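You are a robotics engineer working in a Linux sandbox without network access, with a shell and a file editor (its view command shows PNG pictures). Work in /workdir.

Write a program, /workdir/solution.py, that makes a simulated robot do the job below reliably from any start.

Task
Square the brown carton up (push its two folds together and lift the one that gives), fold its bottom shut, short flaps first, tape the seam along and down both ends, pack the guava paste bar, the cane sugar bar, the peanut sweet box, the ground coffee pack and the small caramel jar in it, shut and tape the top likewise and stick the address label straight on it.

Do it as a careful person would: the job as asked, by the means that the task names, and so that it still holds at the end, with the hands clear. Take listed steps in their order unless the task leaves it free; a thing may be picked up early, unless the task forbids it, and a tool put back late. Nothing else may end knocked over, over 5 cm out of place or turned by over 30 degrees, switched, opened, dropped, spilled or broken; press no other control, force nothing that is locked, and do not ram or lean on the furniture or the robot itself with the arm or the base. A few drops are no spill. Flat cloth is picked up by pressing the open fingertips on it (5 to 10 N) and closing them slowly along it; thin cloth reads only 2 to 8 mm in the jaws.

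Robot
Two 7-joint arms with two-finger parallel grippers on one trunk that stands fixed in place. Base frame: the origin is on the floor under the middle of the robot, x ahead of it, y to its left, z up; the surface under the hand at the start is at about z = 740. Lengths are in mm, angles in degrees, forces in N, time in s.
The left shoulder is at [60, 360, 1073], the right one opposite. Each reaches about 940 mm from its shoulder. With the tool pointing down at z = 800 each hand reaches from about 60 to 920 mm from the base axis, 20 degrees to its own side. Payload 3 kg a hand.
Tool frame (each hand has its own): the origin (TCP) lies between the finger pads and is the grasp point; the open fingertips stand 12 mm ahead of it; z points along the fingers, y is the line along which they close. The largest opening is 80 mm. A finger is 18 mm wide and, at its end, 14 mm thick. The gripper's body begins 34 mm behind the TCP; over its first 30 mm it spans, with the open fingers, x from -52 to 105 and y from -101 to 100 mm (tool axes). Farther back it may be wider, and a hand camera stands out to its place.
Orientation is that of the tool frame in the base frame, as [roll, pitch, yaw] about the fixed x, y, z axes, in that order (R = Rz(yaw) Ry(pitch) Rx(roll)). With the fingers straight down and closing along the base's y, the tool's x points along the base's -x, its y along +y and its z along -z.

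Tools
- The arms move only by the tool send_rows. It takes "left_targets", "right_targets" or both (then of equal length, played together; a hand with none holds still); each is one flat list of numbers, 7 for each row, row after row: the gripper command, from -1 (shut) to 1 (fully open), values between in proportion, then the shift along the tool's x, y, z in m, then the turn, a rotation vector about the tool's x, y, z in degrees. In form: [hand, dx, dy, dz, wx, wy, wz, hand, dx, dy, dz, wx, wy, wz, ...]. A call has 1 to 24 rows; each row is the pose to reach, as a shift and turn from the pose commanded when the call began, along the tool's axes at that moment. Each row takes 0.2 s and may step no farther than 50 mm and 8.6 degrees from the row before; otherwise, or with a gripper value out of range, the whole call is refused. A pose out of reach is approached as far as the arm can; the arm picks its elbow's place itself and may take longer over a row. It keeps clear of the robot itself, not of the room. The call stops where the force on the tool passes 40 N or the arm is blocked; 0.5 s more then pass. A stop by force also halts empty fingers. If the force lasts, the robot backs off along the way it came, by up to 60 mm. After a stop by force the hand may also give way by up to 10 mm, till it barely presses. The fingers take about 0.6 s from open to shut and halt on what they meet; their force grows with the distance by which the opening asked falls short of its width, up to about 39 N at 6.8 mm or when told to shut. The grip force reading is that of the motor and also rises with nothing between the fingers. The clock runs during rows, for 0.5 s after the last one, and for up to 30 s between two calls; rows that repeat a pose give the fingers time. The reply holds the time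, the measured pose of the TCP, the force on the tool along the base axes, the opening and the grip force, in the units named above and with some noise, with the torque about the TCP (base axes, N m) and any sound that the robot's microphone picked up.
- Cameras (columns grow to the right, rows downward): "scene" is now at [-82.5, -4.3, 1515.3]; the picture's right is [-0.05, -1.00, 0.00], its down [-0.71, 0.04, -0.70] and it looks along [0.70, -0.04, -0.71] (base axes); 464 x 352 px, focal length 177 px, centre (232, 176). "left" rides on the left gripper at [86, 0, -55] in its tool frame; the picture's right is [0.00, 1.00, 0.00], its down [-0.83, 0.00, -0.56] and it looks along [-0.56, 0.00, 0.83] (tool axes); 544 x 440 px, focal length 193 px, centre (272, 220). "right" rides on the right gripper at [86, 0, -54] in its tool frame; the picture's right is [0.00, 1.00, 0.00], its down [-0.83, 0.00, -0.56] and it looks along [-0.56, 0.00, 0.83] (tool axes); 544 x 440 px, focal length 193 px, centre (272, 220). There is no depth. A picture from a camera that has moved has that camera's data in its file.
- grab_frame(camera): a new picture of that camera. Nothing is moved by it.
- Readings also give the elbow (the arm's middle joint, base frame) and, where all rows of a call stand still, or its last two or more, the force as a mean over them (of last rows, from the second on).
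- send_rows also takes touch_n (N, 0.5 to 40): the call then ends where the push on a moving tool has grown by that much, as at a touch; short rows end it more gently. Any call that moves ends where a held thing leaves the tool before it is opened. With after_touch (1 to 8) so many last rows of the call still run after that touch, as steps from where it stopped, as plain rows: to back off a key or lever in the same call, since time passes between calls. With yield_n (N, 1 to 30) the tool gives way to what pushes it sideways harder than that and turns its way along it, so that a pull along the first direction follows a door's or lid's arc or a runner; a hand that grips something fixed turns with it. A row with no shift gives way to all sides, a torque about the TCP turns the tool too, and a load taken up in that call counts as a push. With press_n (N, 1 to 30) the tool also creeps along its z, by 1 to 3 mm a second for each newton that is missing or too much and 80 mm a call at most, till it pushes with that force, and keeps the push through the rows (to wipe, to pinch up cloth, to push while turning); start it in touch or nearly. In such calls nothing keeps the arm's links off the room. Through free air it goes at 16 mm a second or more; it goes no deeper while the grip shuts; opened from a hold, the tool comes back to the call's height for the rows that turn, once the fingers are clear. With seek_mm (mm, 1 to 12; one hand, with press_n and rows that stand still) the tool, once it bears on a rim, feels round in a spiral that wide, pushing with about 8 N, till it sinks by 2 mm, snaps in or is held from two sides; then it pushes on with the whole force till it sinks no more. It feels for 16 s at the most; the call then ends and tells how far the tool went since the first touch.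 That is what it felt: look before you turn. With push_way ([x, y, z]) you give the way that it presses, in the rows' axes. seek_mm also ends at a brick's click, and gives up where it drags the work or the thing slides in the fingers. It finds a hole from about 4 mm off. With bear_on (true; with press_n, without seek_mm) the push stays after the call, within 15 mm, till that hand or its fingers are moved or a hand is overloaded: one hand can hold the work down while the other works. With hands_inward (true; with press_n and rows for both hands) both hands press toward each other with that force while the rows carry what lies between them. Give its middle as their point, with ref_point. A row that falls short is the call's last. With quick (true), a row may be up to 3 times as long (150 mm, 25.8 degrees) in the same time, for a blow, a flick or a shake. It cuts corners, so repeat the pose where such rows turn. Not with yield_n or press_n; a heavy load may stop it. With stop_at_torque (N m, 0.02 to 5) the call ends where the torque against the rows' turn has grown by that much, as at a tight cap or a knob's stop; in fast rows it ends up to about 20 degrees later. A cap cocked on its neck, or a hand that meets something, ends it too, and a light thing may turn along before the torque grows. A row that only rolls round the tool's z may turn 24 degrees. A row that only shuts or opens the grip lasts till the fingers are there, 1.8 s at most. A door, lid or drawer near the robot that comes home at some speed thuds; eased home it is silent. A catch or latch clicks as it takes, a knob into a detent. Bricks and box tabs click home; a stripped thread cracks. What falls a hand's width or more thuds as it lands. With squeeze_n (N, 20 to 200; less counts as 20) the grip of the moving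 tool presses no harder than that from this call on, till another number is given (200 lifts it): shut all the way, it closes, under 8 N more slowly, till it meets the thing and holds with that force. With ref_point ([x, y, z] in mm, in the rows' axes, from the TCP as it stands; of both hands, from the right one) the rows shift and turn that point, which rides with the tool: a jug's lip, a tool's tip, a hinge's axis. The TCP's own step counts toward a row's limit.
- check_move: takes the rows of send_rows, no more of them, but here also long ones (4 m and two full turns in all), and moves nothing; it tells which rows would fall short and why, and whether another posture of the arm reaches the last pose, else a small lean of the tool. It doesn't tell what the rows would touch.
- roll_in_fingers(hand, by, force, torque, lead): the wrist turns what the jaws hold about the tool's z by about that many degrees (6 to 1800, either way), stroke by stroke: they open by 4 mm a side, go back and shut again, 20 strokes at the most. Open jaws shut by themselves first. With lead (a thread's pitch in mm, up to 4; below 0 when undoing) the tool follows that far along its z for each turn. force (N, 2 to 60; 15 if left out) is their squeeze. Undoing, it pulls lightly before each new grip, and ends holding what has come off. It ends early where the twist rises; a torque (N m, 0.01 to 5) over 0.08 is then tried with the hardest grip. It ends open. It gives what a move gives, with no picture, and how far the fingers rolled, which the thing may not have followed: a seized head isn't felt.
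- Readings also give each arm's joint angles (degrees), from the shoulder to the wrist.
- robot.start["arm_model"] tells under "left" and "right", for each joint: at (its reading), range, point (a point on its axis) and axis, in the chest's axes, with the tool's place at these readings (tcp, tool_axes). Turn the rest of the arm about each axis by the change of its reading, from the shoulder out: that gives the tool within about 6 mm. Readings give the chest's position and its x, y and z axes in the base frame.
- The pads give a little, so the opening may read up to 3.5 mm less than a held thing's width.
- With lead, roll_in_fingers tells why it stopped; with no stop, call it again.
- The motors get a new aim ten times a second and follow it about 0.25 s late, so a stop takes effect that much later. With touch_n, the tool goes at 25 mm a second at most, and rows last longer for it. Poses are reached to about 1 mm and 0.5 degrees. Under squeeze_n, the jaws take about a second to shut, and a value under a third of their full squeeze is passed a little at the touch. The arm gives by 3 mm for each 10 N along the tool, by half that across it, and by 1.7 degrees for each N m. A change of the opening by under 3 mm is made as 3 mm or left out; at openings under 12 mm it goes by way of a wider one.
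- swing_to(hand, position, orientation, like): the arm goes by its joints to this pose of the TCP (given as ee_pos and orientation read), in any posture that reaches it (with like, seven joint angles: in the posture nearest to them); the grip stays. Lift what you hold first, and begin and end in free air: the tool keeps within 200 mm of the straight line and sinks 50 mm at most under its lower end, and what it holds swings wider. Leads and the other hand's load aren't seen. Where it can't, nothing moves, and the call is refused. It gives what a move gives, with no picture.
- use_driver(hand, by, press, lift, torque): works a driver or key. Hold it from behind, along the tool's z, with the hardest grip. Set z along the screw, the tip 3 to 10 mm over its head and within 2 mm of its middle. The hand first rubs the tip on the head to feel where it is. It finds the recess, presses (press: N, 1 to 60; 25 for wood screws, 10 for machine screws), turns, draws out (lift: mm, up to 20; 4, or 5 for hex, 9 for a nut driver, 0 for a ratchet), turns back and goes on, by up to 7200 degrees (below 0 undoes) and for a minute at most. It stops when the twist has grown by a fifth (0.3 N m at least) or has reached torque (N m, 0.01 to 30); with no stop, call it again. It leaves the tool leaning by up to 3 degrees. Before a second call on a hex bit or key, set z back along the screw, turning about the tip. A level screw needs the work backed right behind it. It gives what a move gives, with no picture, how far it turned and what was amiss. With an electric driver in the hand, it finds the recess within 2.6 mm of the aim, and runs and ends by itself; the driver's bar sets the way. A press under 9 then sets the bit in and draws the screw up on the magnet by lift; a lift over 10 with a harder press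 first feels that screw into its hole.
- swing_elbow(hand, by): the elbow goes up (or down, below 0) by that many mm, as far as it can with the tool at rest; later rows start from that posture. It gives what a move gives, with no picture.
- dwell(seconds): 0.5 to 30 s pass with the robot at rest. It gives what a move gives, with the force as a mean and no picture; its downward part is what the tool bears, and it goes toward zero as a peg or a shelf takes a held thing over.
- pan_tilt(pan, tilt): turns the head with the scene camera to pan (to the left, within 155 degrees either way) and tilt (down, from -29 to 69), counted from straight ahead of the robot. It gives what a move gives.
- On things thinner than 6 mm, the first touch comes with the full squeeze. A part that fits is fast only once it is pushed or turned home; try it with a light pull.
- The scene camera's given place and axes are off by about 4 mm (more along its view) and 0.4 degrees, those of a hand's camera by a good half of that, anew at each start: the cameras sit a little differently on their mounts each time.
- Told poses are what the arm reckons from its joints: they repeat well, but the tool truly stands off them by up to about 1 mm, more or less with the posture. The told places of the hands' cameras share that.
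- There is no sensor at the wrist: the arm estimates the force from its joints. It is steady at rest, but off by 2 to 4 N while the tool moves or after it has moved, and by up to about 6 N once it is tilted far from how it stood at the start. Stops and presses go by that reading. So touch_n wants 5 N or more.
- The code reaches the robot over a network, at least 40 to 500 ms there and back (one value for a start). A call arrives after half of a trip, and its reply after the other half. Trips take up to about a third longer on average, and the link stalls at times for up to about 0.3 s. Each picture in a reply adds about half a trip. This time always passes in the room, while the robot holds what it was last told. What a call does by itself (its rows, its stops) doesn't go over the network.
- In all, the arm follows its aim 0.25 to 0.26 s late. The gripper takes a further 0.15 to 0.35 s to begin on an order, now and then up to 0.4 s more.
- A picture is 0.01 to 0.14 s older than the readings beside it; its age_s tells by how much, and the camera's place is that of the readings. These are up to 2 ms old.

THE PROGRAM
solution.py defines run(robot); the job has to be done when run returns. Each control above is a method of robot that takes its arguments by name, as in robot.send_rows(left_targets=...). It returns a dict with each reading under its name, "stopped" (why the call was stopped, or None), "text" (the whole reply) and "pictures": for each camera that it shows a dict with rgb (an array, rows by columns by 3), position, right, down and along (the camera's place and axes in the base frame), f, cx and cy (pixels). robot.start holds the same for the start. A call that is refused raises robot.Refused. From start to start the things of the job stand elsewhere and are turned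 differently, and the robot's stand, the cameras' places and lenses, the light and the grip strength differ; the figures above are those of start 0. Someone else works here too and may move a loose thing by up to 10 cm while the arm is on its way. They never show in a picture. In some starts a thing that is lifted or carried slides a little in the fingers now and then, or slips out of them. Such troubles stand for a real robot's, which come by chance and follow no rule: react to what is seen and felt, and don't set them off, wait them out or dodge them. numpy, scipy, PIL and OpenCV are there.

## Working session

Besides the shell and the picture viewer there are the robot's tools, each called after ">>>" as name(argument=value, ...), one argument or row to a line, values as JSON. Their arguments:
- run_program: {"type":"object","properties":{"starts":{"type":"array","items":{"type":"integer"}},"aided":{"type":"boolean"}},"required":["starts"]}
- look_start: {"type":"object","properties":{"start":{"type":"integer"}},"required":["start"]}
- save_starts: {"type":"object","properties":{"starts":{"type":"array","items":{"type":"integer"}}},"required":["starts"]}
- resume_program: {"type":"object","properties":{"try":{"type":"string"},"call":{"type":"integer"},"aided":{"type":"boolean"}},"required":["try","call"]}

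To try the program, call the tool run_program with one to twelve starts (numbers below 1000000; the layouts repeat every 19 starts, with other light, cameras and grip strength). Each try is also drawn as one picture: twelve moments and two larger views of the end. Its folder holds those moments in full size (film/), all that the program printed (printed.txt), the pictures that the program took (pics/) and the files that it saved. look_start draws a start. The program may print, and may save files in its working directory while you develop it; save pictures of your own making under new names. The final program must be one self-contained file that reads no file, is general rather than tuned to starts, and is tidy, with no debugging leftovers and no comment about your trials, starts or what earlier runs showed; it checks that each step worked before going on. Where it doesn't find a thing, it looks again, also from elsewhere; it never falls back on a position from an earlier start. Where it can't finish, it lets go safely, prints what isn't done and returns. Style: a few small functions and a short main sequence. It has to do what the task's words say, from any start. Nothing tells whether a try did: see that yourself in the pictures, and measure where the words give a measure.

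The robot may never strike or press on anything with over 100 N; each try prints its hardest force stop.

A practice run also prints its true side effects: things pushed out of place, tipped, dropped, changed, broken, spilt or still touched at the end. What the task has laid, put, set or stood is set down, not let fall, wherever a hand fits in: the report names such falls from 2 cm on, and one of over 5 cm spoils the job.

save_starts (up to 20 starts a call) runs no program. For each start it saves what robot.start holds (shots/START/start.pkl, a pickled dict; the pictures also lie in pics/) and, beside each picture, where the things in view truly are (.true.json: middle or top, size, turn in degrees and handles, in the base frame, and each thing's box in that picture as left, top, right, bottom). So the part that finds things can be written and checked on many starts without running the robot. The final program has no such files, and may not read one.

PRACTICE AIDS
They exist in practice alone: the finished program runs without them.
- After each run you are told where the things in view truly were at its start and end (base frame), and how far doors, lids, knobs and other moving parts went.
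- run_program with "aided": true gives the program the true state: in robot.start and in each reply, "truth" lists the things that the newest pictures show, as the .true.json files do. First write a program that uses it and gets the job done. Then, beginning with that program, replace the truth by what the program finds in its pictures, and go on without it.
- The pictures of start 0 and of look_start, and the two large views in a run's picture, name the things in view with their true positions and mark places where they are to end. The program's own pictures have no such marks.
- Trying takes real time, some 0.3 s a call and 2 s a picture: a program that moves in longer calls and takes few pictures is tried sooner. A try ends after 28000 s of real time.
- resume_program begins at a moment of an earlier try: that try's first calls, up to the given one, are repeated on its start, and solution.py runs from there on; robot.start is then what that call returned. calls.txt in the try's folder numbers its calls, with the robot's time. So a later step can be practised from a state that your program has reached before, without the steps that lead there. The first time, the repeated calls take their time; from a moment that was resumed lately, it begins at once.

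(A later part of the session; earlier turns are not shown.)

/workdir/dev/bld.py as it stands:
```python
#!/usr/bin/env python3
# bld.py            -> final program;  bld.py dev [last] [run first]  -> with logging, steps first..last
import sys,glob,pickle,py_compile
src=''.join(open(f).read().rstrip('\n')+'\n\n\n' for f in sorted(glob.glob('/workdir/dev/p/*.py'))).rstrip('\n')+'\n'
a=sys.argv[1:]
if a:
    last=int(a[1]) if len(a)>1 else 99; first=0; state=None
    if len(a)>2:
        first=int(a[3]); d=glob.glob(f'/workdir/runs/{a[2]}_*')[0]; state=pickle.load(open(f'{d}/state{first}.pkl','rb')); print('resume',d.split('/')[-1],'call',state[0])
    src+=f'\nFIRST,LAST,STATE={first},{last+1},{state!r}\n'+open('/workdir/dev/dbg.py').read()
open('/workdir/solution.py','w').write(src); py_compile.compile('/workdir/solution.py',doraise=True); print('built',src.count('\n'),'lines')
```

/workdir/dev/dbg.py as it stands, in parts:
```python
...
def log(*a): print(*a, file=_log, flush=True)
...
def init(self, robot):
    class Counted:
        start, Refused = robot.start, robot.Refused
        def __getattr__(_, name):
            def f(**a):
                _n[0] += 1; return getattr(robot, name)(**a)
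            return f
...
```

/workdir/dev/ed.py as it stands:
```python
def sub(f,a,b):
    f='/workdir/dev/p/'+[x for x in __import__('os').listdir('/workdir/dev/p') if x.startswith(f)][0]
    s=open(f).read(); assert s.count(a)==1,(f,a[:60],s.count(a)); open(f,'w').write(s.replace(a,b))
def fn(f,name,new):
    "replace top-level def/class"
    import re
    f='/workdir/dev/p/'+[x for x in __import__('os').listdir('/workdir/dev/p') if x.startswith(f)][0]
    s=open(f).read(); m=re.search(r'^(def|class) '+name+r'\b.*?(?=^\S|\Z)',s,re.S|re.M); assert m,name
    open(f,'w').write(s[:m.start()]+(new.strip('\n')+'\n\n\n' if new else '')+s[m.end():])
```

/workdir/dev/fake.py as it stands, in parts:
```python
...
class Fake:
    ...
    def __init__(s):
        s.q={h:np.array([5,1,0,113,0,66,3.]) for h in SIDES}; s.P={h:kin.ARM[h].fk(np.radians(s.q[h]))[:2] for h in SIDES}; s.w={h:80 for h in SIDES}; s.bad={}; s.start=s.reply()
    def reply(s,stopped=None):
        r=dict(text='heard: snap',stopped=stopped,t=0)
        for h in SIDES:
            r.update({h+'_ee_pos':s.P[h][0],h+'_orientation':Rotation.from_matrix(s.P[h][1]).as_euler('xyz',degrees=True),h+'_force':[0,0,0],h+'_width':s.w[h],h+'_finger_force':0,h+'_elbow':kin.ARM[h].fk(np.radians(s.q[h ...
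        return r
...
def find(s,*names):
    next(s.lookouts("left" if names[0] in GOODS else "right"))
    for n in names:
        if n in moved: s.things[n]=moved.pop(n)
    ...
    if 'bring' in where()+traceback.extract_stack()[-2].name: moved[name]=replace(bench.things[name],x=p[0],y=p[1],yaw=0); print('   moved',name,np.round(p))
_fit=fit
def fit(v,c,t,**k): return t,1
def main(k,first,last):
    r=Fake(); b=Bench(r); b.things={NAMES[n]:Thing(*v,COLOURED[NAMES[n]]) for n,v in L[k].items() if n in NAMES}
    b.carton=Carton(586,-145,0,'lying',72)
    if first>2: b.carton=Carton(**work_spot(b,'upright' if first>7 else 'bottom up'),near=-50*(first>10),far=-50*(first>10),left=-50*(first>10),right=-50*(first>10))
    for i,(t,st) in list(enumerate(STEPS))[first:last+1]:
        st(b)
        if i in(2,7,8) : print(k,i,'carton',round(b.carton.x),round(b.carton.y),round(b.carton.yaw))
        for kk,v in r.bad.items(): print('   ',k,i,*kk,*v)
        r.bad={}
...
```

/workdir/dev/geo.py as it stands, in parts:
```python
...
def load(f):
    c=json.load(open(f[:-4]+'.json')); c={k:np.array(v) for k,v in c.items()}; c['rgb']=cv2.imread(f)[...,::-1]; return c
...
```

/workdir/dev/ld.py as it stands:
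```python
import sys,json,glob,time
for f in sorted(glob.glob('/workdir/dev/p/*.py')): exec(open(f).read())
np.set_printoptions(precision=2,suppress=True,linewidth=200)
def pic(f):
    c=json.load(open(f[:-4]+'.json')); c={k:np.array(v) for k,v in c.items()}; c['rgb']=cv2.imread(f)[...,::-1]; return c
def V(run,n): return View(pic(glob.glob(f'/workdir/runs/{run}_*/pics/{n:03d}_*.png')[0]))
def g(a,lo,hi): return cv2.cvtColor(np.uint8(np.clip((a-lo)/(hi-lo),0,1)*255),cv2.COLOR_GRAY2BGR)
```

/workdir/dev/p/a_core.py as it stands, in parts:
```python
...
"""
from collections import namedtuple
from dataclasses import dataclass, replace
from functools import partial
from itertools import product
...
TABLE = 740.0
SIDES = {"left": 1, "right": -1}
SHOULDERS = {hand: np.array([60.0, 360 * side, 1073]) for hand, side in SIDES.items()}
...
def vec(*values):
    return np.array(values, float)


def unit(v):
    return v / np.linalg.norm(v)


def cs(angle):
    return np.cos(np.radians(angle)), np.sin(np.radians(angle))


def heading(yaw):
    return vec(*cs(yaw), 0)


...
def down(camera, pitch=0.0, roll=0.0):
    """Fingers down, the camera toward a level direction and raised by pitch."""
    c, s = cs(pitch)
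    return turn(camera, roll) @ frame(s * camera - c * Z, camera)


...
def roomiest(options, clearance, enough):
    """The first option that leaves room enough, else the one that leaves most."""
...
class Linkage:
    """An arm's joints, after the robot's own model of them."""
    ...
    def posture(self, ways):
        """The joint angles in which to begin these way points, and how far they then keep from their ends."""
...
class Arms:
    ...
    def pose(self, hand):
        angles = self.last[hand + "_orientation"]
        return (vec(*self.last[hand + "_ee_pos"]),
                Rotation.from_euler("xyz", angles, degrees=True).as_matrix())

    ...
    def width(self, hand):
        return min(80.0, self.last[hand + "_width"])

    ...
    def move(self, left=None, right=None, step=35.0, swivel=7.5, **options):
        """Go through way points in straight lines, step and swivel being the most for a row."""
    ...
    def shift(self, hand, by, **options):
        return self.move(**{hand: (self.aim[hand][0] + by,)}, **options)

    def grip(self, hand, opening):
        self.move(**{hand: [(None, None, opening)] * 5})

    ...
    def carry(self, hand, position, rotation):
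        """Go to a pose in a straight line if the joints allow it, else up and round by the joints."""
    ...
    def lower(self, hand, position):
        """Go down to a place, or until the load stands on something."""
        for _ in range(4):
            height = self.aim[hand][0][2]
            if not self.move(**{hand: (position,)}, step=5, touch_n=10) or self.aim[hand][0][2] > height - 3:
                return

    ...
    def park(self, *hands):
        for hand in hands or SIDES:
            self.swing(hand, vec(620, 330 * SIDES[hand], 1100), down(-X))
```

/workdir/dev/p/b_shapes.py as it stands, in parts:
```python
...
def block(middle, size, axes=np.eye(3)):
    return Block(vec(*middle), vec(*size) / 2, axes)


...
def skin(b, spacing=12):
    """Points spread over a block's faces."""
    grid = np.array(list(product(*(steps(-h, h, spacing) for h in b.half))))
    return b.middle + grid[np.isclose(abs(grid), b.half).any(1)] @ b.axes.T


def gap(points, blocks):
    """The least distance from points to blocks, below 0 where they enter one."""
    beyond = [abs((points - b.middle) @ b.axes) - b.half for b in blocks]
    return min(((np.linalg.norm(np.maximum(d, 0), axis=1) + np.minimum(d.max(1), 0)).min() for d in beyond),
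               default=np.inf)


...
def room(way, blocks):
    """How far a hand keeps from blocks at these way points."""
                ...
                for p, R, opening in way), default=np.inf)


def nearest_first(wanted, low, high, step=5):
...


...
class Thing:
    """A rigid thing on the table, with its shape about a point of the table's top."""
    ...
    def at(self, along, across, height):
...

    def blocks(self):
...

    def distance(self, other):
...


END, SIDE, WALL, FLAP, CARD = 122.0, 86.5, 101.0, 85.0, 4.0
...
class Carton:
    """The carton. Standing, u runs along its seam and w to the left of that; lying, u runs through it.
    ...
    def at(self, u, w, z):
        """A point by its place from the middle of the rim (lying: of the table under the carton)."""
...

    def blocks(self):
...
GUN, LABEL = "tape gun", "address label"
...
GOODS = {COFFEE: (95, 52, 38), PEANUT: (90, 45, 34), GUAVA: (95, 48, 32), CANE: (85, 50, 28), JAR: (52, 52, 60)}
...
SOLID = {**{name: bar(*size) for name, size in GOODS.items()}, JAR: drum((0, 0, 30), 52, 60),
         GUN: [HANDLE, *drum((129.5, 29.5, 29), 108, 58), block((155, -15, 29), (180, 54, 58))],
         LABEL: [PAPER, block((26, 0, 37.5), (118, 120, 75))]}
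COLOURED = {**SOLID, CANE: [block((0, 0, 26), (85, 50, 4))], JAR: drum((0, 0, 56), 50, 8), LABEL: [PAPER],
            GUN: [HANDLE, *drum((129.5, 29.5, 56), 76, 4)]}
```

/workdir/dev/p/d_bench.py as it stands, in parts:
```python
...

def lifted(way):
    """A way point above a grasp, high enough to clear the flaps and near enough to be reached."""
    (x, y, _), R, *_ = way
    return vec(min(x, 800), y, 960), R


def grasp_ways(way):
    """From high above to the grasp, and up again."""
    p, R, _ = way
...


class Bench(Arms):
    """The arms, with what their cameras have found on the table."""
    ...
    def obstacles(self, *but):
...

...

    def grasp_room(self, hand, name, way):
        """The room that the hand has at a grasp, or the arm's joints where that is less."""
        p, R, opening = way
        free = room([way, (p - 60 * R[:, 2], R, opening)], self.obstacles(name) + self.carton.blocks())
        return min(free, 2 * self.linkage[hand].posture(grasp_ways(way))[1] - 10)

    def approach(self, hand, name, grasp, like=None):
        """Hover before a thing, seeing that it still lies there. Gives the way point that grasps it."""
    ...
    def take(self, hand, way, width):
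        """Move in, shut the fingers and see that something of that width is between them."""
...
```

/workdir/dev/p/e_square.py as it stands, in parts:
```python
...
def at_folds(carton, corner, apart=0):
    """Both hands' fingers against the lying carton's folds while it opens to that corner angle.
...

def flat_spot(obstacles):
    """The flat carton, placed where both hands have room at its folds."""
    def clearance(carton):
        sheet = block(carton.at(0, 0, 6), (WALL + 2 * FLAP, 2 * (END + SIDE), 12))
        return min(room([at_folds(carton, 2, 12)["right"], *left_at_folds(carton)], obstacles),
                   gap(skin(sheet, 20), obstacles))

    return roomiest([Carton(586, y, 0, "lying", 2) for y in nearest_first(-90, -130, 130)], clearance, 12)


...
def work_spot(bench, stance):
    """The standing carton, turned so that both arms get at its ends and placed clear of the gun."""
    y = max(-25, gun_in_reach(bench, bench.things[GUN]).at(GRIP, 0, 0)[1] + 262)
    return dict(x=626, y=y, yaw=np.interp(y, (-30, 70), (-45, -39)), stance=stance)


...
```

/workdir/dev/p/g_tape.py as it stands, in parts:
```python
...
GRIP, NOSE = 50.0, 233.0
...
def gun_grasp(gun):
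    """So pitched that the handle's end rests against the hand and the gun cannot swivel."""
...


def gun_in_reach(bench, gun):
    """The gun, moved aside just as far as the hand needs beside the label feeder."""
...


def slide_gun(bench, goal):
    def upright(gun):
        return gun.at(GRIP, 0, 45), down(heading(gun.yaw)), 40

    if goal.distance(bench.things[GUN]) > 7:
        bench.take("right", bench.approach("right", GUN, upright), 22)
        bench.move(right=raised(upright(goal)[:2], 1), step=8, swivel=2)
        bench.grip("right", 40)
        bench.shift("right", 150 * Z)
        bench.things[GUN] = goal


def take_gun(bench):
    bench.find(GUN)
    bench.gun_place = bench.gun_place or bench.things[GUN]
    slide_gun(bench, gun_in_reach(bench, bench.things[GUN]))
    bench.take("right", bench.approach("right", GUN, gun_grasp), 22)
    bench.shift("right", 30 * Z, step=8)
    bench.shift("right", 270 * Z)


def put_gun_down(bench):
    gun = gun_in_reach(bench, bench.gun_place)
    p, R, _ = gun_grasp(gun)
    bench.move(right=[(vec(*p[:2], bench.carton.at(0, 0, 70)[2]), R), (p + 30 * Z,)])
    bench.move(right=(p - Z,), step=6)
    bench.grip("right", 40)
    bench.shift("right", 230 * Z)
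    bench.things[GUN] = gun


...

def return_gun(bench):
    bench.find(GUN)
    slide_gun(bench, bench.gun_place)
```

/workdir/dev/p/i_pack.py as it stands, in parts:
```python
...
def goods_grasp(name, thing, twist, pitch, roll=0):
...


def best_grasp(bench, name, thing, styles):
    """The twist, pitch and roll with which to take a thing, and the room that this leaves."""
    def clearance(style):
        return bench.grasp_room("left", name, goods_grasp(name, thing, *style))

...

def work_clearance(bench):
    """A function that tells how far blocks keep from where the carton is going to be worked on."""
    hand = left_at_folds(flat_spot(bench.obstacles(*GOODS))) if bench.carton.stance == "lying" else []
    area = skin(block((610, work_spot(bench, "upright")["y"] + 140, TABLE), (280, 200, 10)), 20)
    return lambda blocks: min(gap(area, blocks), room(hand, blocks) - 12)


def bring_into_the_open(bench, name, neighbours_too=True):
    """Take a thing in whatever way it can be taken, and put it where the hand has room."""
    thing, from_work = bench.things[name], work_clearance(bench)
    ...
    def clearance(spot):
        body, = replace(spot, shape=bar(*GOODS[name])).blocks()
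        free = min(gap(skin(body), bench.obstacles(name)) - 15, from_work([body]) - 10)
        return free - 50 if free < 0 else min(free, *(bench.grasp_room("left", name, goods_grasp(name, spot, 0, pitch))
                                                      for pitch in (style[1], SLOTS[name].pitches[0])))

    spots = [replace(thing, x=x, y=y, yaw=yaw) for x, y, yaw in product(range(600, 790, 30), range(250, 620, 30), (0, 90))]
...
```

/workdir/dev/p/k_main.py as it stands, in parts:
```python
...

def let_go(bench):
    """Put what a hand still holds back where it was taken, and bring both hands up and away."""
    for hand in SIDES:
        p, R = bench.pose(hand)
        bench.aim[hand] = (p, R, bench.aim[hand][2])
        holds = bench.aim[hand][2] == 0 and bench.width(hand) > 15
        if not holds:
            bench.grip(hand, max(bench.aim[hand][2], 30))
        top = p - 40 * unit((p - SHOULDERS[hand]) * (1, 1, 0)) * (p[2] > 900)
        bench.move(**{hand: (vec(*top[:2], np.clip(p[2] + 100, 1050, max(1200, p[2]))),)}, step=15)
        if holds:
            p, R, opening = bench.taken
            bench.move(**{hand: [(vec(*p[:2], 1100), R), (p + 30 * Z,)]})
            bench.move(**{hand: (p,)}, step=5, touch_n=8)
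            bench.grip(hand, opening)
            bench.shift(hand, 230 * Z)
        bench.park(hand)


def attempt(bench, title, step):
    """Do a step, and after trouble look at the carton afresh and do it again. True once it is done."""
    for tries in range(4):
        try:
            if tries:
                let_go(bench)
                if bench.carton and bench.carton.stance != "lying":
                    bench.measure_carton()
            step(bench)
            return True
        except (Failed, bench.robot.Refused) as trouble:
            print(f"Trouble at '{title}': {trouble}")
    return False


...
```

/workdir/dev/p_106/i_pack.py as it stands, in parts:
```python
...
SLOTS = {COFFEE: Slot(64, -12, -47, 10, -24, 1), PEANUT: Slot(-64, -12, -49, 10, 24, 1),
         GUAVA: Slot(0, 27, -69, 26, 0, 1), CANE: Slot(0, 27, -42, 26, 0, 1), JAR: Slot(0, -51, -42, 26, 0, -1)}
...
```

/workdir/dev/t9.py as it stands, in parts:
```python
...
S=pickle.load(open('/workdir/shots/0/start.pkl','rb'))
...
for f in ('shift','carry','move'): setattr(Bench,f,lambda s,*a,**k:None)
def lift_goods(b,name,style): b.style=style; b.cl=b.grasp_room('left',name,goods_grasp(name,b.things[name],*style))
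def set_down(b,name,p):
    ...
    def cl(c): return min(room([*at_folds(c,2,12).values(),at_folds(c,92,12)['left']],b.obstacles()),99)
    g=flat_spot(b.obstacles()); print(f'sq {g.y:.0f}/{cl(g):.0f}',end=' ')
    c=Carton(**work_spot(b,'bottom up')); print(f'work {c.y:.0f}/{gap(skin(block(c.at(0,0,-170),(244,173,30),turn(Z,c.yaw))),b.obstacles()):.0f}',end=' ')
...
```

```bash
cd /workdir/dev; python3 - <<'E'
from ed import sub,fn
fn('e_','left_at_folds','''
def flat_clearance(carton, obstacles):
    """How far the flat carton, and the hands that open it, keep from obstacles."""
    sheet = block(carton.at(0, 0, 6), (WALL + 2 * FLAP, 2 * (END + SIDE), 12))
    hands = [*at_folds(carton, 2, 12).values(), at_folds(carton, 92, 12)["left"]]
    return min(room(hands, obstacles), gap(skin(sheet, 20), obstacles))
''')
fn('e_','flat_spot','''
def flat_spot(obstacles):
    options = [Carton(586, y, 0, "lying", 2) for y in nearest_first(-90, -130, 130)]
    return roomiest(options, lambda option: flat_clearance(option, obstacles), 12)
''')
fn('i_','work_clearance','''
def work_clearance(bench):
    """A function that tells how far blocks keep from where the carton is going to be worked on."""
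    area = skin(block((610, work_spot(bench, "upright")["y"] + 140, TABLE), (280, 200, 10)), 20)
    if bench.carton.stance != "lying":
        return partial(gap, area)
    flat = flat_spot(bench.obstacles(*GOODS))
    return lambda blocks: min(gap(area, blocks), flat_clearance(flat, blocks) - 9)
''')
sub('k_','''def let_go(bench):''','''def let_go(bench):''')
fn('k_','let_go','''
def let_go(bench):
    """Put what a hand still holds back where it was taken, and bring both hands up and away."""
    for hand in SIDES:
        p, R = bench.pose(hand)
        bench.aim[hand] = (p, R, bench.aim[hand][2])
        holds = bench.aim[hand][2] == 0 and bench.width(hand) > 15
        if not holds:
            bench.grip(hand, max(bench.aim[hand][2], 30))
        top = p - 40 * unit((p - SHOULDERS[hand]) * (1, 1, 0)) * (p[2] > 900)
        with suppress(Failed):
            bench.move(**{hand: (vec(*top[:2], np.clip(p[2] + 100, 1050, max(1200, p[2]))),)}, step=15)
        if holds:
            p, R, opening = bench.taken
            bench.carry(hand, vec(*p[:2], 1080), R)
            bench.move(**{hand: (p + 30 * Z,)})
            bench.lower(hand, p)
            bench.grip(hand, opening)
            bench.shift(hand, 230 * Z)
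        bench.park(hand)
''')
sub('a_','from collections import namedtuple\n','from collections import namedtuple\nfrom contextlib import suppress\n')
sub('k_','for tries in range(4)','for tries in range(5)')
s=open('dbg.py').read()
s=s.replace("        start, Refused = robot.start, robot.Refused\n","        start, Refused = {**MODEL, **robot.start}, robot.Refused\n")
s+='''_taped = taped
def taped(*a):
    v = _taped(*a); log(f'FELT taped {v:.2f}'); return v
'''
open('dbg.py','w').write(s)
s=open('bld.py').read()
s=s.replace("src+=f'\\nFIRST","S=pickle.load(open('/workdir/shots/0/start.pkl','rb')); M={k:S[k] for k in ('arm_model','chest position')}\n    src+=f'\\nMODEL={M!r}\\nFIRST")
open('bld.py','w').write(s)
s=open('fake.py').read()
s=s.replace("s.start=s.reply()","s.start={**s.reply(),'arm_model':kin.S['arm_model'],'chest position':kin.S['chest position']}").replace("first>2","first>3").replace("first>7","first>8").replace("first>10","first>11").replace("i in(2,7,8)","i in(3,8,9)").replace("(2,99)","(3,99)")
s=s.replace("_fit=fit\n","taped=lambda *a:1\n_fit=fit\n")
open('fake.py','w').write(s)
E
python3 t9.py | cut -c1-200; python3 fake.py 5,7,8,14,15; ./bld.py dev
```

```text
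0: [guav (0, 26, 0) 22->(600,490,90) 28] sq -25/14 work -25/114 flip 612,-30/9 |41 16 61 55 96 2s
1: sq -10/16 work -25/125 flip 630,-30/11 |33 45 7 16 102 1s
2: [guav (0, 26, 0) 26->(600,460,90) 18] [cane (0, 26, 0) 14->(660,280,0) 16] sq -90/35 work -25/134 flip 630,-30/21 |33 14 28 8 23 3s
3: [guav (0, 26, 0) 19->(630,520,90) 31] sq -75/14 work -25/149 flip 612,-30/8 |50 [cane (195, 38, 0) 21->(720,520,90) 15] 32 24 45 10 5s
4: sq 75/14 work 47/87 flip 612,50/6 |60 26 13 7 95 2s
5: [guav (0, 26, 0) 12->(600,400,0) 17] [cane (180, 26, 0) 11->(750,490,0) 15] sq -10/15 work -25/142 flip 612,-20/6 |34 22 [pean (15, 38, 20) 15->(630,280,0) 12] 13 40 25 15s
6: [guav (0, 26, 0) 12->(600,340,0) 17] sq -80/12 work -25/161 flip 630,-30/8 |33 23 31 36 45 2s
7: [cane (0, 26, 0) 10->(600,610,90) 21] sq 115/16 work 66/113 flip 612,80/5 |35 32 53 [coffee (15, 38, 0) 18->(780,430,90) 13] 55 37 6s
8: sq -45/13 work -25/131 flip 630,-30/15 |5 19 [coffee (0, 10, 0) 7->(780,400,90) 23] [pean (210, 38, 10) 22->(780,550,90) 24] 32 25 58 15s
9: [caramel (0, 26, 0) 14->(600,460,90) 33] sq 25/14 work -3/91 flip 612,0/6 |6 33 [pean (195, 26, 0) 4->(780,580,90) 14] 14 4 85 2s
10: [cane (0, 26, 0) 36->(660,550,90) 13] sq -75/14 work -25/156 flip 612,-80/5 |23 29 52 13 36 3s
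11: sq -25/14 work -25/131 flip 630,-30/11 |31 23 31 [coffee (150, 38, 0) 29->(780,430,0) 25] 39 75 4s
12: [guav (0, 26, 0) 46->(660,370,90) 13] sq -5/14 work -25/105 flip 630,-30/8 |32 33 [pean (30, 38, 10) 17->(780,280,0) 16] 23 [coffee (195, 26, 0) 25->(780,430,0) 52] 52 115 8s
13: sq 25/14 work -3/91 flip 612,0/6 |8 31 51 10 67 1s
14: [cane (0, 26, 0) 10->(690,280,0) 13] [guav (0, 26, 0) 25->(630,400,90) 14] sq -90/16 work -25/141 flip 630,-30/10 |27 13 40 23 62 1s
15: sq 85/19 work 30/57 flip 612,80/6 |33 9 37 63 65 2s
16: sq -40/9 work -25/112 flip 630,-30/11 |33 47 5 32 45 1s
17: sq -25/14 work -25/114 flip 612,-30/9 |[guav (180, 38, 0) 29->(780,610,90) 30] 62 13 7 6 7 2s
18: [guav (0, 26, 0) 18->(600,520,90) 18] sq -25/14 work -25/114 flip 612,-30/9 |34 31 32 46 96 2s
guava paste bar 2.8; cane sugar bar 2.8; peanut sweet box 10.3; ground coffee pack 20.0; small caramel jar 14.1; 
5 3 carton 626 -25 -45
5 8 carton 612 30 -90
5 9 carton 626 -25 -45
   moved guava paste bar [630. 280. 768.]
    5 12 set_down>set_down left 0 -1 j6 (630, 280, 827)
    5 12 set_down>lower left 0 0 j6 (630, 280, 777)
    5 12 set_down>grip left 0 0 j6 (630, 280, 767)
   moved peanut sweet box [630. 280. 770.]
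    5 14 set_down>set_down left 0 -3 j6 (630, 280, 829)
    5 14 set_down>lower left 0 0 j6 (630, 280, 779)
    5 14 set_down>grip left 0 0 j6 (630, 280, 769)
7 3 carton 626 66 -39
7 8 carton 612 100 -90
7 9 carton 626 66 -39
   moved ground coffee pack [780. 430. 774.]
8 3 carton 626 -25 -45
8 8 carton 630 -30 -90
8 9 carton 626 -25 -45
   moved ground coffee pack [780. 400. 778.]
   moved peanut sweet box [780. 520. 770.]
14 3 carton 626 -25 -45
    14 7 take_gun>approach right 0 0 j7 (644, -455, 975)
14 8 carton 630 -80 -90
14 9 carton 626 -25 -45
   moved guava paste bar [690. 340. 768.]
   moved cane sugar bar [690. 280. 764.]
    14 19 take_gun>approach right 0 0 j7 (644, -455, 975)
15 3 carton 626 30 -41
15 8 carton 612 80 -90
15 9 carton 626 30 -41
built 1471 lines
```

```bash
cd /workdir/dev; grep -h "approach>swing r" /workdir/runs/106_start14/log.txt | cut -c1-120; cat > t12.py <<'E'
exec(open("ld.py").read())
import pickle
S=pickle.load(open('/workdir/shots/0/start.pkl','rb')); K=Linkage(S,'right')
L=json.load(open('lay.json'))
for k in L:
    g=Thing(*L[k]['gun'],SOLID[GUN]); q,m=K.posture(grasp_ways(gun_grasp(g))); q2,m2=K.posture(grasp_ways((g.at(GRIP,0,45),down(heading(g.yaw)),40)))
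    print(k,L[k]['gun'],np.round(q).astype(int),round(m),'| upright',round(q2[6]),round(m2))
E
python3 t12.py
```

```text
  99 t204 approach>swing r[643 -455 976] F[0 0 1] w50.2 q[-55 10 46 134 7 14 -206]
  150 t320 approach>swing r[643 -458 976] F[0 1 0] w40.0 q[-56 10 46 134 6 14 -207]
0 [631.0, -337.0, 2.0] [   2    3    0  140   -1   10 -179] 23 | upright -180 29
1 [708.0, -313.0, -5.0] [   9   14   -5  124  -10   16 -161] 34 | upright -171 38
2 [631, -437, 2] [ -44    5   36  139    8   11 -198] 11 | upright -189 20
3 [631.0, -387.0, 2.0] [ -37    4   34  140    1   11 -187] 22 | upright -184 25
4 [631.0, -237.0, 2.0] [  16    5   -5  137  -17   12 -155] 26 | upright -171 38
5 [671.0, -330.0, -9.0] [   8    9   -6  132  -16   14 -154] 29 | upright -169 40
6 [646.0, -390.0, 0.0] [ -35    6   31  137   -6   11 -179] 26 | upright -183 26
7 [656.0, -204.0, -8.0] [  24   10  -10  129  -26   19 -134] 34 | upright -159 50
8 [711.0, -337.0, 2.0] [   2   15    0  124    0   15 -180] 29 | upright -180 29
9 [631.0, -287.0, 2.0] [   9    4   -3  139  -10   11 -166] 24 | upright -175 34
10 [631.0, -387.0, 2.0] [ -37    4   34  140    1   11 -187] 22 | upright -184 25
11 [649.0, -337.0, -1.0] [   4    6   -2  137   -5   11 -172] 25 | upright -177 32
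12 [670, -310, 10] [ -25   10   29  132   -7   13 -181] 28 | upright -185 24
13 [631.0, -287.0, 2.0] [   9    4   -3  139  -10   11 -166] 24 | upright -175 34
14 [651.0, -455.0, 8.0] [ -47    9   37  134   11   14 -209] 0 | upright -188 21
15 [627.0, -242.0, 12.0] [  12    4    0  139    0   11 -181] 24 | upright -180 29
16 [650, -350, 2] [   1    6    1  137    2   11 -183] 25 | upright -181 28
17 [631.0, -337.0, 2.0] [   2    3    0  140   -1   10 -179] 23 | upright -180 29
18 [631, -337, 2] [   2    3    0  140   -1   10 -179] 23 | upright -180 29
```

```bash
cd /workdir/dev; python3 - <<'E'
from ed import sub,fn
sub('d_','''    def grasp_room(self, hand, name, way):
        """The room that the hand has at a grasp, or the arm's joints where that is less."""
        p, R, opening = way
        free = room([way, (p - 60 * R[:, 2], R, opening)], self.obstacles(name) + self.carton.blocks())
        return min(free, 2 * self.linkage[hand].posture(grasp_ways(way))[1] - 10)
''','''    def around(self, name):
        return self.obstacles(name) + self.carton.blocks()

    def grasp_room(self, hand, way, obstacles):
        """The room that the hand has at a grasp, or the arm's joints where that is less."""
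        p, R, opening = way
        free = room([way, (p - 60 * R[:, 2], R, opening)], obstacles)
        return free - 50 if free < -10 else min(free, 2 * self.linkage[hand].posture(grasp_ways(way))[1] - 10)
''')
sub('i_','''bench.grasp_room("left", name, goods_grasp(name, thing, *style))''','''bench.grasp_room("left", goods_grasp(name, thing, *style), bench.around(name))''')
sub('i_','''        return free - 50 if free < 0 else min(free, *(bench.grasp_room("left", name, goods_grasp(name, spot, 0, pitch))
                                                      for pitch in (style[1], SLOTS[name].pitches[0])))
''','''        if free < 0:
            return free - 50
        return min(free, *(best_grasp(bench, name, spot, [(0, pitch)])[1] for pitch in (style[1], SLOTS[name].pitches[0])))
''')
fn('g_','gun_in_reach','''
def gun_stand(bench, obstacles):
    """The gun by its place, moved and turned just as far as the hand and the arm need to take it."""
    gun = bench.gun_place or bench.things[GUN]
    options = [replace(gun, x=gun.x + dx, y=gun.y + dy, yaw=gun.yaw - turned)
               for dx, dy, turned in product((0, 40, -40), (0, *range(10, 60, 5), *range(-120, 121, 20)), (0, 12))]

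    def clearance(option):
        return min(bench.grasp_room("right", gun_grasp(option), obstacles),
                   gap(np.vstack([skin(b, 30) for b in replace(option, shape=SOLID[GUN]).blocks()]), obstacles) + 6)

    return roomiest(sorted(options, key=gun.distance), clearance, 6)
''')
fn('g_','slide_gun','''
def hold_gun(bench, grasp):
    bench.take("right", bench.approach("right", GUN, grasp), 22)
    bench.gun_place = bench.gun_place or bench.things[GUN]


def shift_gun(bench, goal):
    """Take the gun's handle from above in any way that there is room for, and bring the gun to a goal."""
    def grasp(gun, along, twist, pitch):
        return gun.at(along, 0, 45 - pitch / 3), down(heading(gun.yaw + twist), pitch), 40

    gun = bench.things[GUN]
    style = roomiest(product((GRIP, 20), (0, 180), (0, 20, -15)), lambda style: min(
        bench.grasp_room("right", grasp(place, *style), bench.around(GUN)) for place in (gun, goal)), 4)
    hold_gun(bench, lambda gun: grasp(gun, *style))
    p, R, _ = grasp(goal, *style)
    if goal.distance(bench.things[GUN]) > 70 or cs(goal.yaw - bench.things[GUN].yaw)[0] < 0.9:
        bench.shift("right", 110 * Z, step=12)
        bench.carry("right", p + 110 * Z, R)
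        bench.lower("right", p)
    else:
        bench.move(right=(p + Z, R), step=8, swivel=2)
    bench.grip("right", 40)
    bench.shift("right", 150 * Z)
    bench.things[GUN] = goal
''')
fn('g_','take_gun','''
def take_gun(bench):
    bench.find(GUN)
    if bench.grasp_room("right", gun_grasp(bench.things[GUN]), bench.around(GUN)) < 3:
        shift_gun(bench, gun_stand(bench, bench.around(GUN)))
    hold_gun(bench, gun_grasp)
    bench.shift("right", 30 * Z, step=8)
    bench.move(right=lifted(bench.aim["right"], 1068))
''')
sub('g_','gun = gun_in_reach(bench, bench.gun_place)','gun = gun_stand(bench, bench.around(GUN))')
fn('g_','return_gun','''
def return_gun(bench):
    bench.find(GUN)
    if bench.gun_place.distance(bench.things[GUN]) > 15 or cs(bench.gun_place.yaw - bench.things[GUN].yaw)[0] < 0.96:
        shift_gun(bench, bench.gun_place)
''')
sub('d_','def lifted(way):','def lifted(way, height=960):')
sub('d_','vec(min(x, 800), y, 960), R','vec(min(x, 800), y, height), R')
sub('e_','gun_in_reach(bench, bench.things[GUN]).at(GRIP, 0, 0)[1]','gun_stand(bench, bench.obstacles(GUN)).at(GRIP, 0, 0)[1]')
s=open('t9.py').read().replace("b.grasp_room('left',name,goods_grasp(name,b.things[name],*style))","b.grasp_room('left',goods_grasp(name,b.things[name],*style),b.around(name))"); open('t9.py','w').write(s)
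E
cat > t12.py <<'E'
exec(open("ld.py").read())
import pickle
S=pickle.load(open('/workdir/shots/0/start.pkl','rb'))
L=json.load(open('lay.json')); NAMES=dict(label=LABEL,gun=GUN)
class R_: start=S
for k in L:
    t0=time.time(); b=Bench(R_); b.things={NAMES[n]:Thing(*v,COLOURED[NAMES[n]]) for n,v in L[k].items() if n in NAMES}; g=b.things[GUN]
    b.carton=Carton(**work_spot(b,'bottom up'),near=90,far=90,left=45,right=45); s=gun_stand(b,b.around(GUN))
    print(k,round(b.carton.y),f"direct {b.grasp_room('right',gun_grasp(g),b.around(GUN)):.0f} stand",round(s.x-g.x),round(s.y-g.y),round(s.yaw-g.yaw),f"{b.grasp_room('right',gun_grasp(s),b.around(GUN)):.0f} {time.time()-t0:.1f}s",end=' | ')
E
python3 t12.py; python3 fake.py 14,12; ./bld.py dev
```

```text
0 -25 direct -61 stand 0 20 0 9 0.2s | 1 -25 direct 30 stand 0 0 0 30 0.0s | 2 -25 direct -61 stand 0 20 0 9 0.3s | 3 -25 direct -61 stand 0 20 0 9 0.2s | 4 47 direct -61 stand 0 20 0 9 0.1s | 5 -25 direct 49 stand 0 0 0 49 0.0s | 6 -25 direct 11 stand 0 0 0 11 0.1s | 7 51 direct -3 stand -40 0 0 8 0.5s | 8 -25 direct 48 stand 0 0 0 48 0.0s | 9 -3 direct -61 stand 0 20 0 9 0.1s | 10 -25 direct -61 stand 0 20 0 9 0.2s | 11 -25 direct 4 stand 0 0 -12 8 0.1s | 12 -25 direct 35 stand 0 0 0 35 0.1s | 13 -3 direct -61 stand 0 20 0 9 0.2s | 14 -25 direct -9 stand 0 10 -12 11 0.2s | 15 30 direct 16 stand 0 0 0 16 0.0s | 16 -25 direct 18 stand 0 0 0 18 0.0s | 17 -25 direct -61 stand 0 20 0 9 0.2s | 18 -25 direct -61 stand 0 20 0 9 0.2s | 14 3 carton 626 -25 -45
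14 8 carton 630 -80 -90
14 9 carton 626 -25 -45
   moved guava paste bar [690. 340. 768.]
   moved cane sugar bar [690. 280. 764.]
12 3 carton 626 -25 -45
12 8 carton 630 -30 -90
12 9 carton 626 -25 -45
   moved peanut sweet box [780. 280. 770.]
   moved ground coffee pack [780. 430. 774.]
built 1497 lines
```

```bash
cd /workdir/dev; python3 - <<'E'
from ed import sub
sub('g_','bench.around(GUN)) < 3:','bench.around(GUN)) < 5:')
E
./bld.py dev
```

```text
built 1497 lines
```

>>> run_program(
  starts=[24,27,33,12],
  aided=true,
)

```text
start 24: the program ran to its end; ended at 920 s after 436 calls; force stops 0; side effects: none; picture: runs/107_start24/film.png
truly, at the start (base frame, mm): brown carton middle [708.0, 8.0, 742.0], turned -80.0 degrees; guava paste bar middle [644.0, 219.0, 756.0], turned -94.0 degrees; brown carton inside top [664.0, 0.0, 828.0], turned -80.0 degrees; cane sugar bar middle [749.0, 217.0, 754.0], turned 169.0 degrees; peanut sweet box middle [934.0, 243.0, 757.0], turned -67.0 degrees; ground coffee pack middle [765.0, 371.0, 759.0], turned -84.0 degrees; small caramel jar middle [865.0, 455.0, 770.0], turned -39.0 degrees; address label middle [665.0, -553.0, 815.0], turned -117.0 degrees; brown carton back bottom flap middle [645.0, -176.0, 752.0], turned to 0.0 degrees (shut 90.0, open 0.0); brown carton front bottom flap middle [615.0, -8.0, 742.0], turned to 0.0 degrees (shut 90.0, open 0.0); brown carton back wall middle [737.0, -159.0, 752.0], turned to 178.0 degrees (shut 90.0, open 0.0); brown carton left bottom flap middle [613.0, 27.0, 749.0], turned to 0.0 degrees (shut 90.0, open 0.0); brown carton left wall middle [701.0, 43.0, 749.0], turned to 2.0 degrees (shut 90.0, open 0.0); red tape gun middle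 [766.0, -328.0, 769.0], turned -9.0 degrees; brown carton back top flap middle [830.0, -143.0, 752.0], turned to 0.0 degrees (shut 90.0, open 0.0); brown carton front top flap middle [800.0, 25.0, 742.0], turned to 0.0 degrees (shut 90.0, open 0.0)
truly, at the end (base frame, mm): brown carton middle [703.0, 66.0, 876.0], turned 141.0 degrees; guava paste bar middle [599.0, 399.0, 756.0], turned 0.0 degrees; brown carton inside top [648.0, -2.0, 921.0], turned 141.0 degrees; cane sugar bar middle [748.0, 489.0, 754.0], turned -180.0 degrees; peanut sweet box middle [934.0, 243.0, 757.0], turned -67.0 degrees; ground coffee pack middle [765.0, 371.0, 759.0], turned -84.0 degrees; small caramel jar middle [865.0, 455.0, 770.0], turned -39.0 degrees; address label middle [665.0, -553.0, 815.0], turned -117.0 degrees; brown carton right bottom flap middle [583.0, 48.0, 923.0], turned to 90.0 degrees (shut 90.0, open 0.0); brown carton left bottom flap middle [708.0, -48.0, 923.0], turned to 90.0 degrees (shut 90.0, open 0.0); brown carton right wall middle [551.0, 76.0, 876.0], turned to 87.7 degrees (shut 90.0, open 0.0); brown carton back bottom flap middle [616.0, -32.0, 927.0], turned to 90.3 degrees (shut 90.0, open 0.0); brown carton back wall middle [589.0, -65.0, 876.0], turned to 92.3 degrees (shut 90.0, open 0.0); brown carton front bottom flap middle [676.0, 32.0, 927.0], turned to 90.3 degrees (shut 90.0, open 0.0); brown carton left wall middle [741.0, -76.0, 876.0], turned to 87.7 degrees (shut 90.0, open 0.0); red tape gun middle [765.0, -330.0, 769.0], turned -10.0 degrees
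truly, parts that move: brown carton back bottom flap turns from 90 (shut) to 0 (open) degrees: 0 at the start, -98 to 90.3 on the way, 90.3 at the end; brown carton front bottom flap turns from 90 (shut) to 0 (open) degrees: 0 at the start, -97 to 90.3 on the way, 90.3 at the end; brown carton back wall turns from 90 (shut) to 0 (open) degrees: 178 at the start, 45 to 178 on the way, 92.3 at the end; brown carton left bottom flap turns from 90 (shut) to 0 (open) degrees: 0 at the start, 0 to 125.8 on the way, 90 at the end; brown carton left wall turns from 90 (shut) to 0 (open) degrees: 2 at the start, 2 to 135 on the way, 87.7 at the end; brown carton back top flap turns from 90 (shut) to 0 (open) degrees: 0 at the start, -0.5 to 0.3 on the way, -0 at the end; brown carton front top flap turns from 90 (shut) to 0 (open) degrees: 0 at the start, -0.4 to 2.1 on the way, 1.1 at the end; brown carton left top flap turns from 90 (shut) to 0 (open) degrees: 0 at the start, 0 to 0 on the way, 0 at the end
Trouble at 'fold the long bottom flaps': stopped in row 5 (left hand): the arm was blocked (hand on something outside); the commanded pose is now the measured one
Trouble at 'tape the bottom': the seam is not taped
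Trouble at 'tape the bottom': the seam is not taped
Trouble at 'tape the bottom': the seam is not taped
Trouble at 'tape the bottom': the seam is not taped
Trouble at 'tape the bottom': it found no way there; nothing moved
Not done: tape the bottom; turn the carton over; set it straight; spread the long top flaps; spread the short top flaps; pack the guava paste bar; pack the cane sugar bar; pack the peanut sweet box; pack the ground coffee pack; pack the small caramel jar; fold the short top flaps; fold the long top flaps; tape the top; stick the label on; put the gun back

start 27: the program ran to its end; ended at 951 s after 399 calls; force stops 0; side effects: none; picture: runs/107_start27/film.png
truly, at the start (base frame, mm): brown carton middle [682.0, 75.0, 742.0], turned -75.0 degrees; guava paste bar middle [616.0, 301.0, 756.0], turned -99.0 degrees; brown carton inside top [639.0, 63.0, 828.0], turned -75.0 degrees; cane sugar bar middle [697.0, 403.0, 754.0], turned 104.0 degrees; peanut sweet box middle [918.0, 271.0, 757.0], turned 93.0 degrees; ground coffee pack middle [830.0, 305.0, 759.0], turned -80.0 degrees; small caramel jar middle [715.0, 301.0, 770.0], turned -162.0 degrees; address label middle [880.0, -528.0, 815.0], turned -54.0 degrees; brown carton back bottom flap middle [636.0, -114.0, 752.0], turned to 0.0 degrees (shut 90.0, open 0.0); brown carton back wall middle [727.0, -89.0, 752.0], turned to 178.0 degrees (shut 90.0, open 0.0); brown carton left bottom flap middle [586.0, 85.0, 749.0], turned to 0.0 degrees (shut 90.0, open 0.0); brown carton left wall middle [673.0, 109.0, 749.0], turned to 2.0 degrees (shut 90.0, open 0.0); brown carton back top flap middle [817.0, -65.0, 752.0], turned to 0.0 degrees (shut 90.0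, open 0.0); brown carton front bottom flap middle [592.0, 50.0, 742.0], turned to 0.0 degrees (shut 90.0, open 0.0); red tape gun middle [803.0, -317.0, 769.0], turned 2.0 degrees; brown carton left top flap middle [760.0, 132.0, 749.0], turned to 0.0 degrees (shut 90.0, open 0.0)
truly, at the end (base frame, mm): brown carton middle [671.0, 72.0, 876.0], turned 143.0 degrees; guava paste bar middle [616.0, 301.0, 756.0], turned -99.0 degrees; brown carton inside top [618.0, 3.0, 921.0], turned 143.0 degrees; cane sugar bar middle [697.0, 403.0, 754.0], turned 104.0 degrees; peanut sweet box middle [918.0, 271.0, 757.0], turned 93.0 degrees; ground coffee pack middle [830.0, 305.0, 759.0], turned -80.0 degrees; small caramel jar middle [715.0, 301.0, 770.0], turned -162.0 degrees; address label middle [880.0, -528.0, 815.0], turned -54.0 degrees; brown carton right bottom flap middle [552.0, 52.0, 923.0], turned to 90.0 degrees (shut 90.0, open 0.0); brown carton front bottom flap middle [645.0, 38.0, 927.0], turned to 90.3 degrees (shut 90.0, open 0.0); brown carton left bottom flap middle [679.0, -41.0, 923.0], turned to 90.0 degrees (shut 90.0, open 0.0); brown carton back bottom flap middle [587.0, -27.0, 927.0], turned to 90.3 degrees (shut 90.0, open 0.0); brown carton right wall middle [519.0, 79.0, 876.0], turned to 87.7 degrees (shut 90.0, open 0.0); brown carton back wall middle [561.0, -62.0, 876.0], turned to 92.3 degrees (shut 90.0, open 0.0); brown carton left wall middle [713.0, -69.0, 876.0], turned to 87.7 degrees (shut 90.0, open 0.0); red tape gun middle [763.0, -321.0, 769.0], turned -1.0 degrees
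truly, parts that move: brown carton back bottom flap turns from 90 (shut) to 0 (open) degrees: 0 at the start, -96.6 to 90.3 on the way, 90.3 at the end; brown carton back wall turns from 90 (shut) to 0 (open) degrees: 178 at the start, 45 to 178 on the way, 92.3 at the end; brown carton left bottom flap turns from 90 (shut) to 0 (open) degrees: 0 at the start, 0 to 128.2 on the way, 90 at the end; brown carton left wall turns from 90 (shut) to 0 (open) degrees: 2 at the start, 2 to 135 on the way, 87.7 at the end; brown carton back top flap turns from 90 (shut) to 0 (open) degrees: 0 at the start, -0.3 to 1.4 on the way, 1.4 at the end; brown carton front bottom flap turns from 90 (shut) to 0 (open) degrees: 0 at the start, -97.9 to 90.3 on the way, 90.3 at the end; brown carton left top flap turns from 90 (shut) to 0 (open) degrees: 0 at the start, -0.1 to 0 on the way, -0 at the end; brown carton front top flap turns from 90 (shut) to 0 (open) degrees: 0 at the start, -0.4 to 2.1 on the way, 0.7 at the end
Trouble at 'tape the bottom': the seam is not taped
Trouble at 'tape the bottom': the seam is not taped
Trouble at 'tape the bottom': the seam is not taped
Trouble at 'tape the bottom': it slipped out of the fingers
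Trouble at 'tape the bottom': a pose was out of reach
Not done: tape the bottom; turn the carton over; set it straight; spread the long top flaps; spread the short top flaps; pack the guava paste bar; pack the cane sugar bar; pack the peanut sweet box; pack the ground coffee pack; pack the small caramel jar; fold the short top flaps; fold the long top flaps; tape the top; stick the label on; put the gun back
Trouble at 'let go': it found no way there; nothing moved

start 33: the program ran to its end; ended at 1044 s after 508 calls; force stops 1, the hardest at 40 N; side effects: none; picture: runs/107_start33/film.png
truly, at the start (base frame, mm): guava paste bar middle [571.0, 178.0, 756.0], turned -99.0 degrees; brown carton inside top [682.0, 0.0, 828.0], turned -93.0 degrees; cane sugar bar middle [662.0, 209.0, 754.0], turned -66.0 degrees; peanut sweet box middle [845.0, 184.0, 757.0], turned -68.0 degrees; ground coffee pack middle [815.0, 351.0, 759.0], turned -49.0 degrees; small caramel jar middle [576.0, 306.0, 770.0], turned -73.0 degrees; address label middle [660.0, -624.0, 815.0], turned -85.0 degrees; brown carton back bottom flap middle [622.0, -166.0, 752.0], turned to 0.0 degrees (shut 90.0, open 0.0); brown carton right bottom flap middle [624.0, -202.0, 745.0], turned to -0.0 degrees (shut 90.0, open 0.0); brown carton back wall middle [716.0, -172.0, 752.0], turned to 178.0 degrees (shut 90.0, open 0.0); brown carton front bottom flap middle [633.0, 3.0, 742.0], turned to 0.0 degrees (shut 90.0, open 0.0); brown carton left bottom flap middle [639.0, 38.0, 749.0], turned to 0.0 degrees (shut 90.0, open 0.0); brown carton left wall middle [728.0, 33.0, 749.0], turned to 2.0 degrees (shut 90.0, open 0.0); brown carton back top flap middle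 [810.0, -178.0, 752.0], turned to 0.0 degrees (shut 90.0, open 0.0); brown carton front top flap middle [820.0, -8.0, 742.0], turned to 0.0 degrees (shut 90.0, open 0.0); red tape gun middle [741.0, -424.0, 769.0], turned 8.0 degrees
truly, at the end (base frame, mm): brown carton middle [697.0, 60.0, 876.0], turned 138.0 degrees; guava paste bar middle [690.0, 371.0, 756.0], turned -180.0 degrees; brown carton inside top [639.0, -5.0, 921.0], turned 138.0 degrees; cane sugar bar middle [692.0, 280.0, 754.0], turned 0.0 degrees; peanut sweet box middle [845.0, 184.0, 757.0], turned -68.0 degrees; ground coffee pack middle [815.0, 351.0, 759.0], turned -49.0 degrees; small caramel jar middle [576.0, 306.0, 770.0], turned -73.0 degrees; address label middle [660.0, -624.0, 815.0], turned -85.0 degrees; brown carton left bottom flap middle [697.0, -57.0, 923.0], turned to 90.0 degrees (shut 90.0, open 0.0); brown carton right bottom flap middle [580.0, 48.0, 923.0], turned to 90.0 degrees (shut 90.0, open 0.0); brown carton back bottom flap middle [609.0, -37.0, 927.0], turned to 90.3 degrees (shut 90.0, open 0.0); brown carton right wall middle [548.0, 76.0, 876.0], turned to 89.7 degrees (shut 90.0, open 0.0); brown carton back wall middle [580.0, -69.0, 876.0], turned to 90.3 degrees (shut 90.0, open 0.0); brown carton left wall middle [729.0, -86.0, 876.0], turned to 89.7 degrees (shut 90.0, open 0.0); brown carton front bottom flap middle [668.0, 27.0, 927.0], turned to 90.2 degrees (shut 90.0, open 0.0); red tape gun middle [746.0, -435.0, 769.0], turned -4.0 degrees
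truly, parts that move: brown carton back bottom flap turns from 90 (shut) to 0 (open) degrees: 0 at the start, -96.7 to 90.3 on the way, 90.3 at the end; brown carton right bottom flap turns from 90 (shut) to 0 (open) degrees: -0 at the start, -0 to 126.5 on the way, 90 at the end; brown carton back wall turns from 90 (shut) to 0 (open) degrees: 178 at the start, 45 to 178 on the way, 90.3 at the end; brown carton front bottom flap turns from 90 (shut) to 0 (open) degrees: 0 at the start, -96.2 to 90.3 on the way, 90.2 at the end; brown carton left bottom flap turns from 90 (shut) to 0 (open) degrees: 0 at the start, 0 to 127.7 on the way, 90 at the end; brown carton left wall turns from 90 (shut) to 0 (open) degrees: 2 at the start, 2 to 90.7 on the way, 89.7 at the end; brown carton back top flap turns from 90 (shut) to 0 (open) degrees: 0 at the start, -0.6 to 0.5 on the way, -0.2 at the end; brown carton front top flap turns from 90 (shut) to 0 (open) degrees: 0 at the start, -0.7 to 2.2 on the way, 1.2 at the end
Trouble at 'square the carton up': stopped in row 7 (right hand): the force on the tool passed its limit at 40 N (the readings are from after the stop); the commanded pose is now the measured one
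Trouble at 'fold the long bottom flaps': stopped in row 3 (left hand): the arm was blocked (hand on something outside); the commanded pose is now the measured one
Trouble at 'tape the bottom': the seam is not taped
Trouble at 'tape the bottom': the seam is not taped
Trouble at 'tape the bottom': the seam is not taped
Trouble at 'tape the bottom': the seam is not taped
Trouble at 'tape the bottom': the seam is not taped
Not done: tape the bottom; turn the carton over; set it straight; spread the long top flaps; spread the short top flaps; pack the guava paste bar; pack the cane sugar bar; pack the peanut sweet box; pack the ground coffee pack; pack the small caramel jar; fold the short top flaps; fold the long top flaps; tape the top; stick the label on; put the gun back

start 12: the program ran to its end; ended at 467 s after 235 calls; force stops 0; side effects: none; picture: runs/107_start12/film.png
truly, at the start (base frame, mm): brown carton middle [664.0, 110.0, 742.0], turned -76.0 degrees; guava paste bar middle [606.0, 307.0, 756.0], turned -79.0 degrees; brown carton inside top [621.0, 99.0, 828.0], turned -76.0 degrees; cane sugar bar middle [773.0, 333.0, 754.0], turned -78.0 degrees; peanut sweet box middle [928.0, 256.0, 757.0], turned -74.0 degrees; ground coffee pack middle [875.0, 444.0, 759.0], turned 156.0 degrees; small caramel jar middle [601.0, 459.0, 770.0], turned -116.0 degrees; address label middle [737.0, -512.0, 815.0], turned -61.0 degrees; brown carton back bottom flap middle [615.0, -78.0, 752.0], turned to 0.0 degrees (shut 90.0, open 0.0); brown carton front bottom flap middle [573.0, 87.0, 742.0], turned to 0.0 degrees (shut 90.0, open 0.0); brown carton left bottom flap middle [568.0, 122.0, 749.0], turned to 0.0 degrees (shut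 90.0, open 0.0)
truly, at the end (base frame, mm): brown carton middle [188.0, 207.0, 93.0], turned 76.0 degrees; guava paste bar middle [606.0, 307.0, 756.0], turned -79.0 degrees; brown carton inside top [264.0, 178.0, 39.0], turned 76.0 degrees; cane sugar bar middle [773.0, 333.0, 754.0], turned -78.0 degrees; peanut sweet box middle [928.0, 256.0, 757.0], turned -74.0 degrees; ground coffee pack middle [875.0, 444.0, 759.0], turned 156.0 degrees; small caramel jar middle [601.0, 459.0, 770.0], turned -116.0 degrees; address label middle [737.0, -512.0, 815.0], turned -61.0 degrees; red tape gun middle [779.0, -313.0, 769.0], turned 5.0 degrees; label feeder middle [760.0, -500.0, 777.0], turned -61.0 degrees
truly, parts that move: brown carton back bottom flap turns from 90 (shut) to 0 (open) degrees: 0 at the start, -97.8 to 90.3 on the way, 89.7 at the end; brown carton front bottom flap turns from 90 (shut) to 0 (open) degrees: 0 at the start, -96.5 to 90.3 on the way, 89.7 at the end; brown carton left bottom flap turns from 90 (shut) to 0 (open) degrees: 0 at the start, 0 to 124.7 on the way, 89.7 at the end; brown carton left wall turns from 90 (shut) to 0 (open) degrees: 2 at the start, 2 to 135 on the way, 89.2 at the end; brown carton left top flap turns from 90 (shut) to 0 (open) degrees: 0 at the start, 0 to 0 on the way, 0 at the end; brown carton front top flap turns from 90 (shut) to 0 (open) degrees: 0 at the start, -0.2 to 2.4 on the way, 1.3 at the end; brown carton back wall turns from 90 (shut) to 0 (open) degrees: 178 at the start, 45 to 178 on the way, 90.8 at the end; brown carton back top flap turns from 90 (shut) to 0 (open) degrees: 0 at the start, -0.2 to 0.8 on the way, 0.8 at the end
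Trouble at 'fold the long bottom flaps': stopped in row 2 (left hand): the arm was blocked (hand on something outside); the commanded pose is now the measured one
Trouble at 'tape the bottom': a pose was out of reach
Trouble at 'tape the bottom': the carton does not look as it should
Trouble at 'tape the bottom': the carton does not look as it should
Trouble at 'tape the bottom': the carton does not look as it should
Trouble at 'tape the bottom': the carton does not look as it should
Not done: tape the bottom; turn the carton over; set it straight; spread the long top flaps; spread the short top flaps; pack the guava paste bar; pack the cane sugar bar; pack the peanut sweet box; pack the ground coffee pack; pack the small caramel jar; fold the short top flaps; fold the long top flaps; tape the top; stick the label on; put the gun back
```

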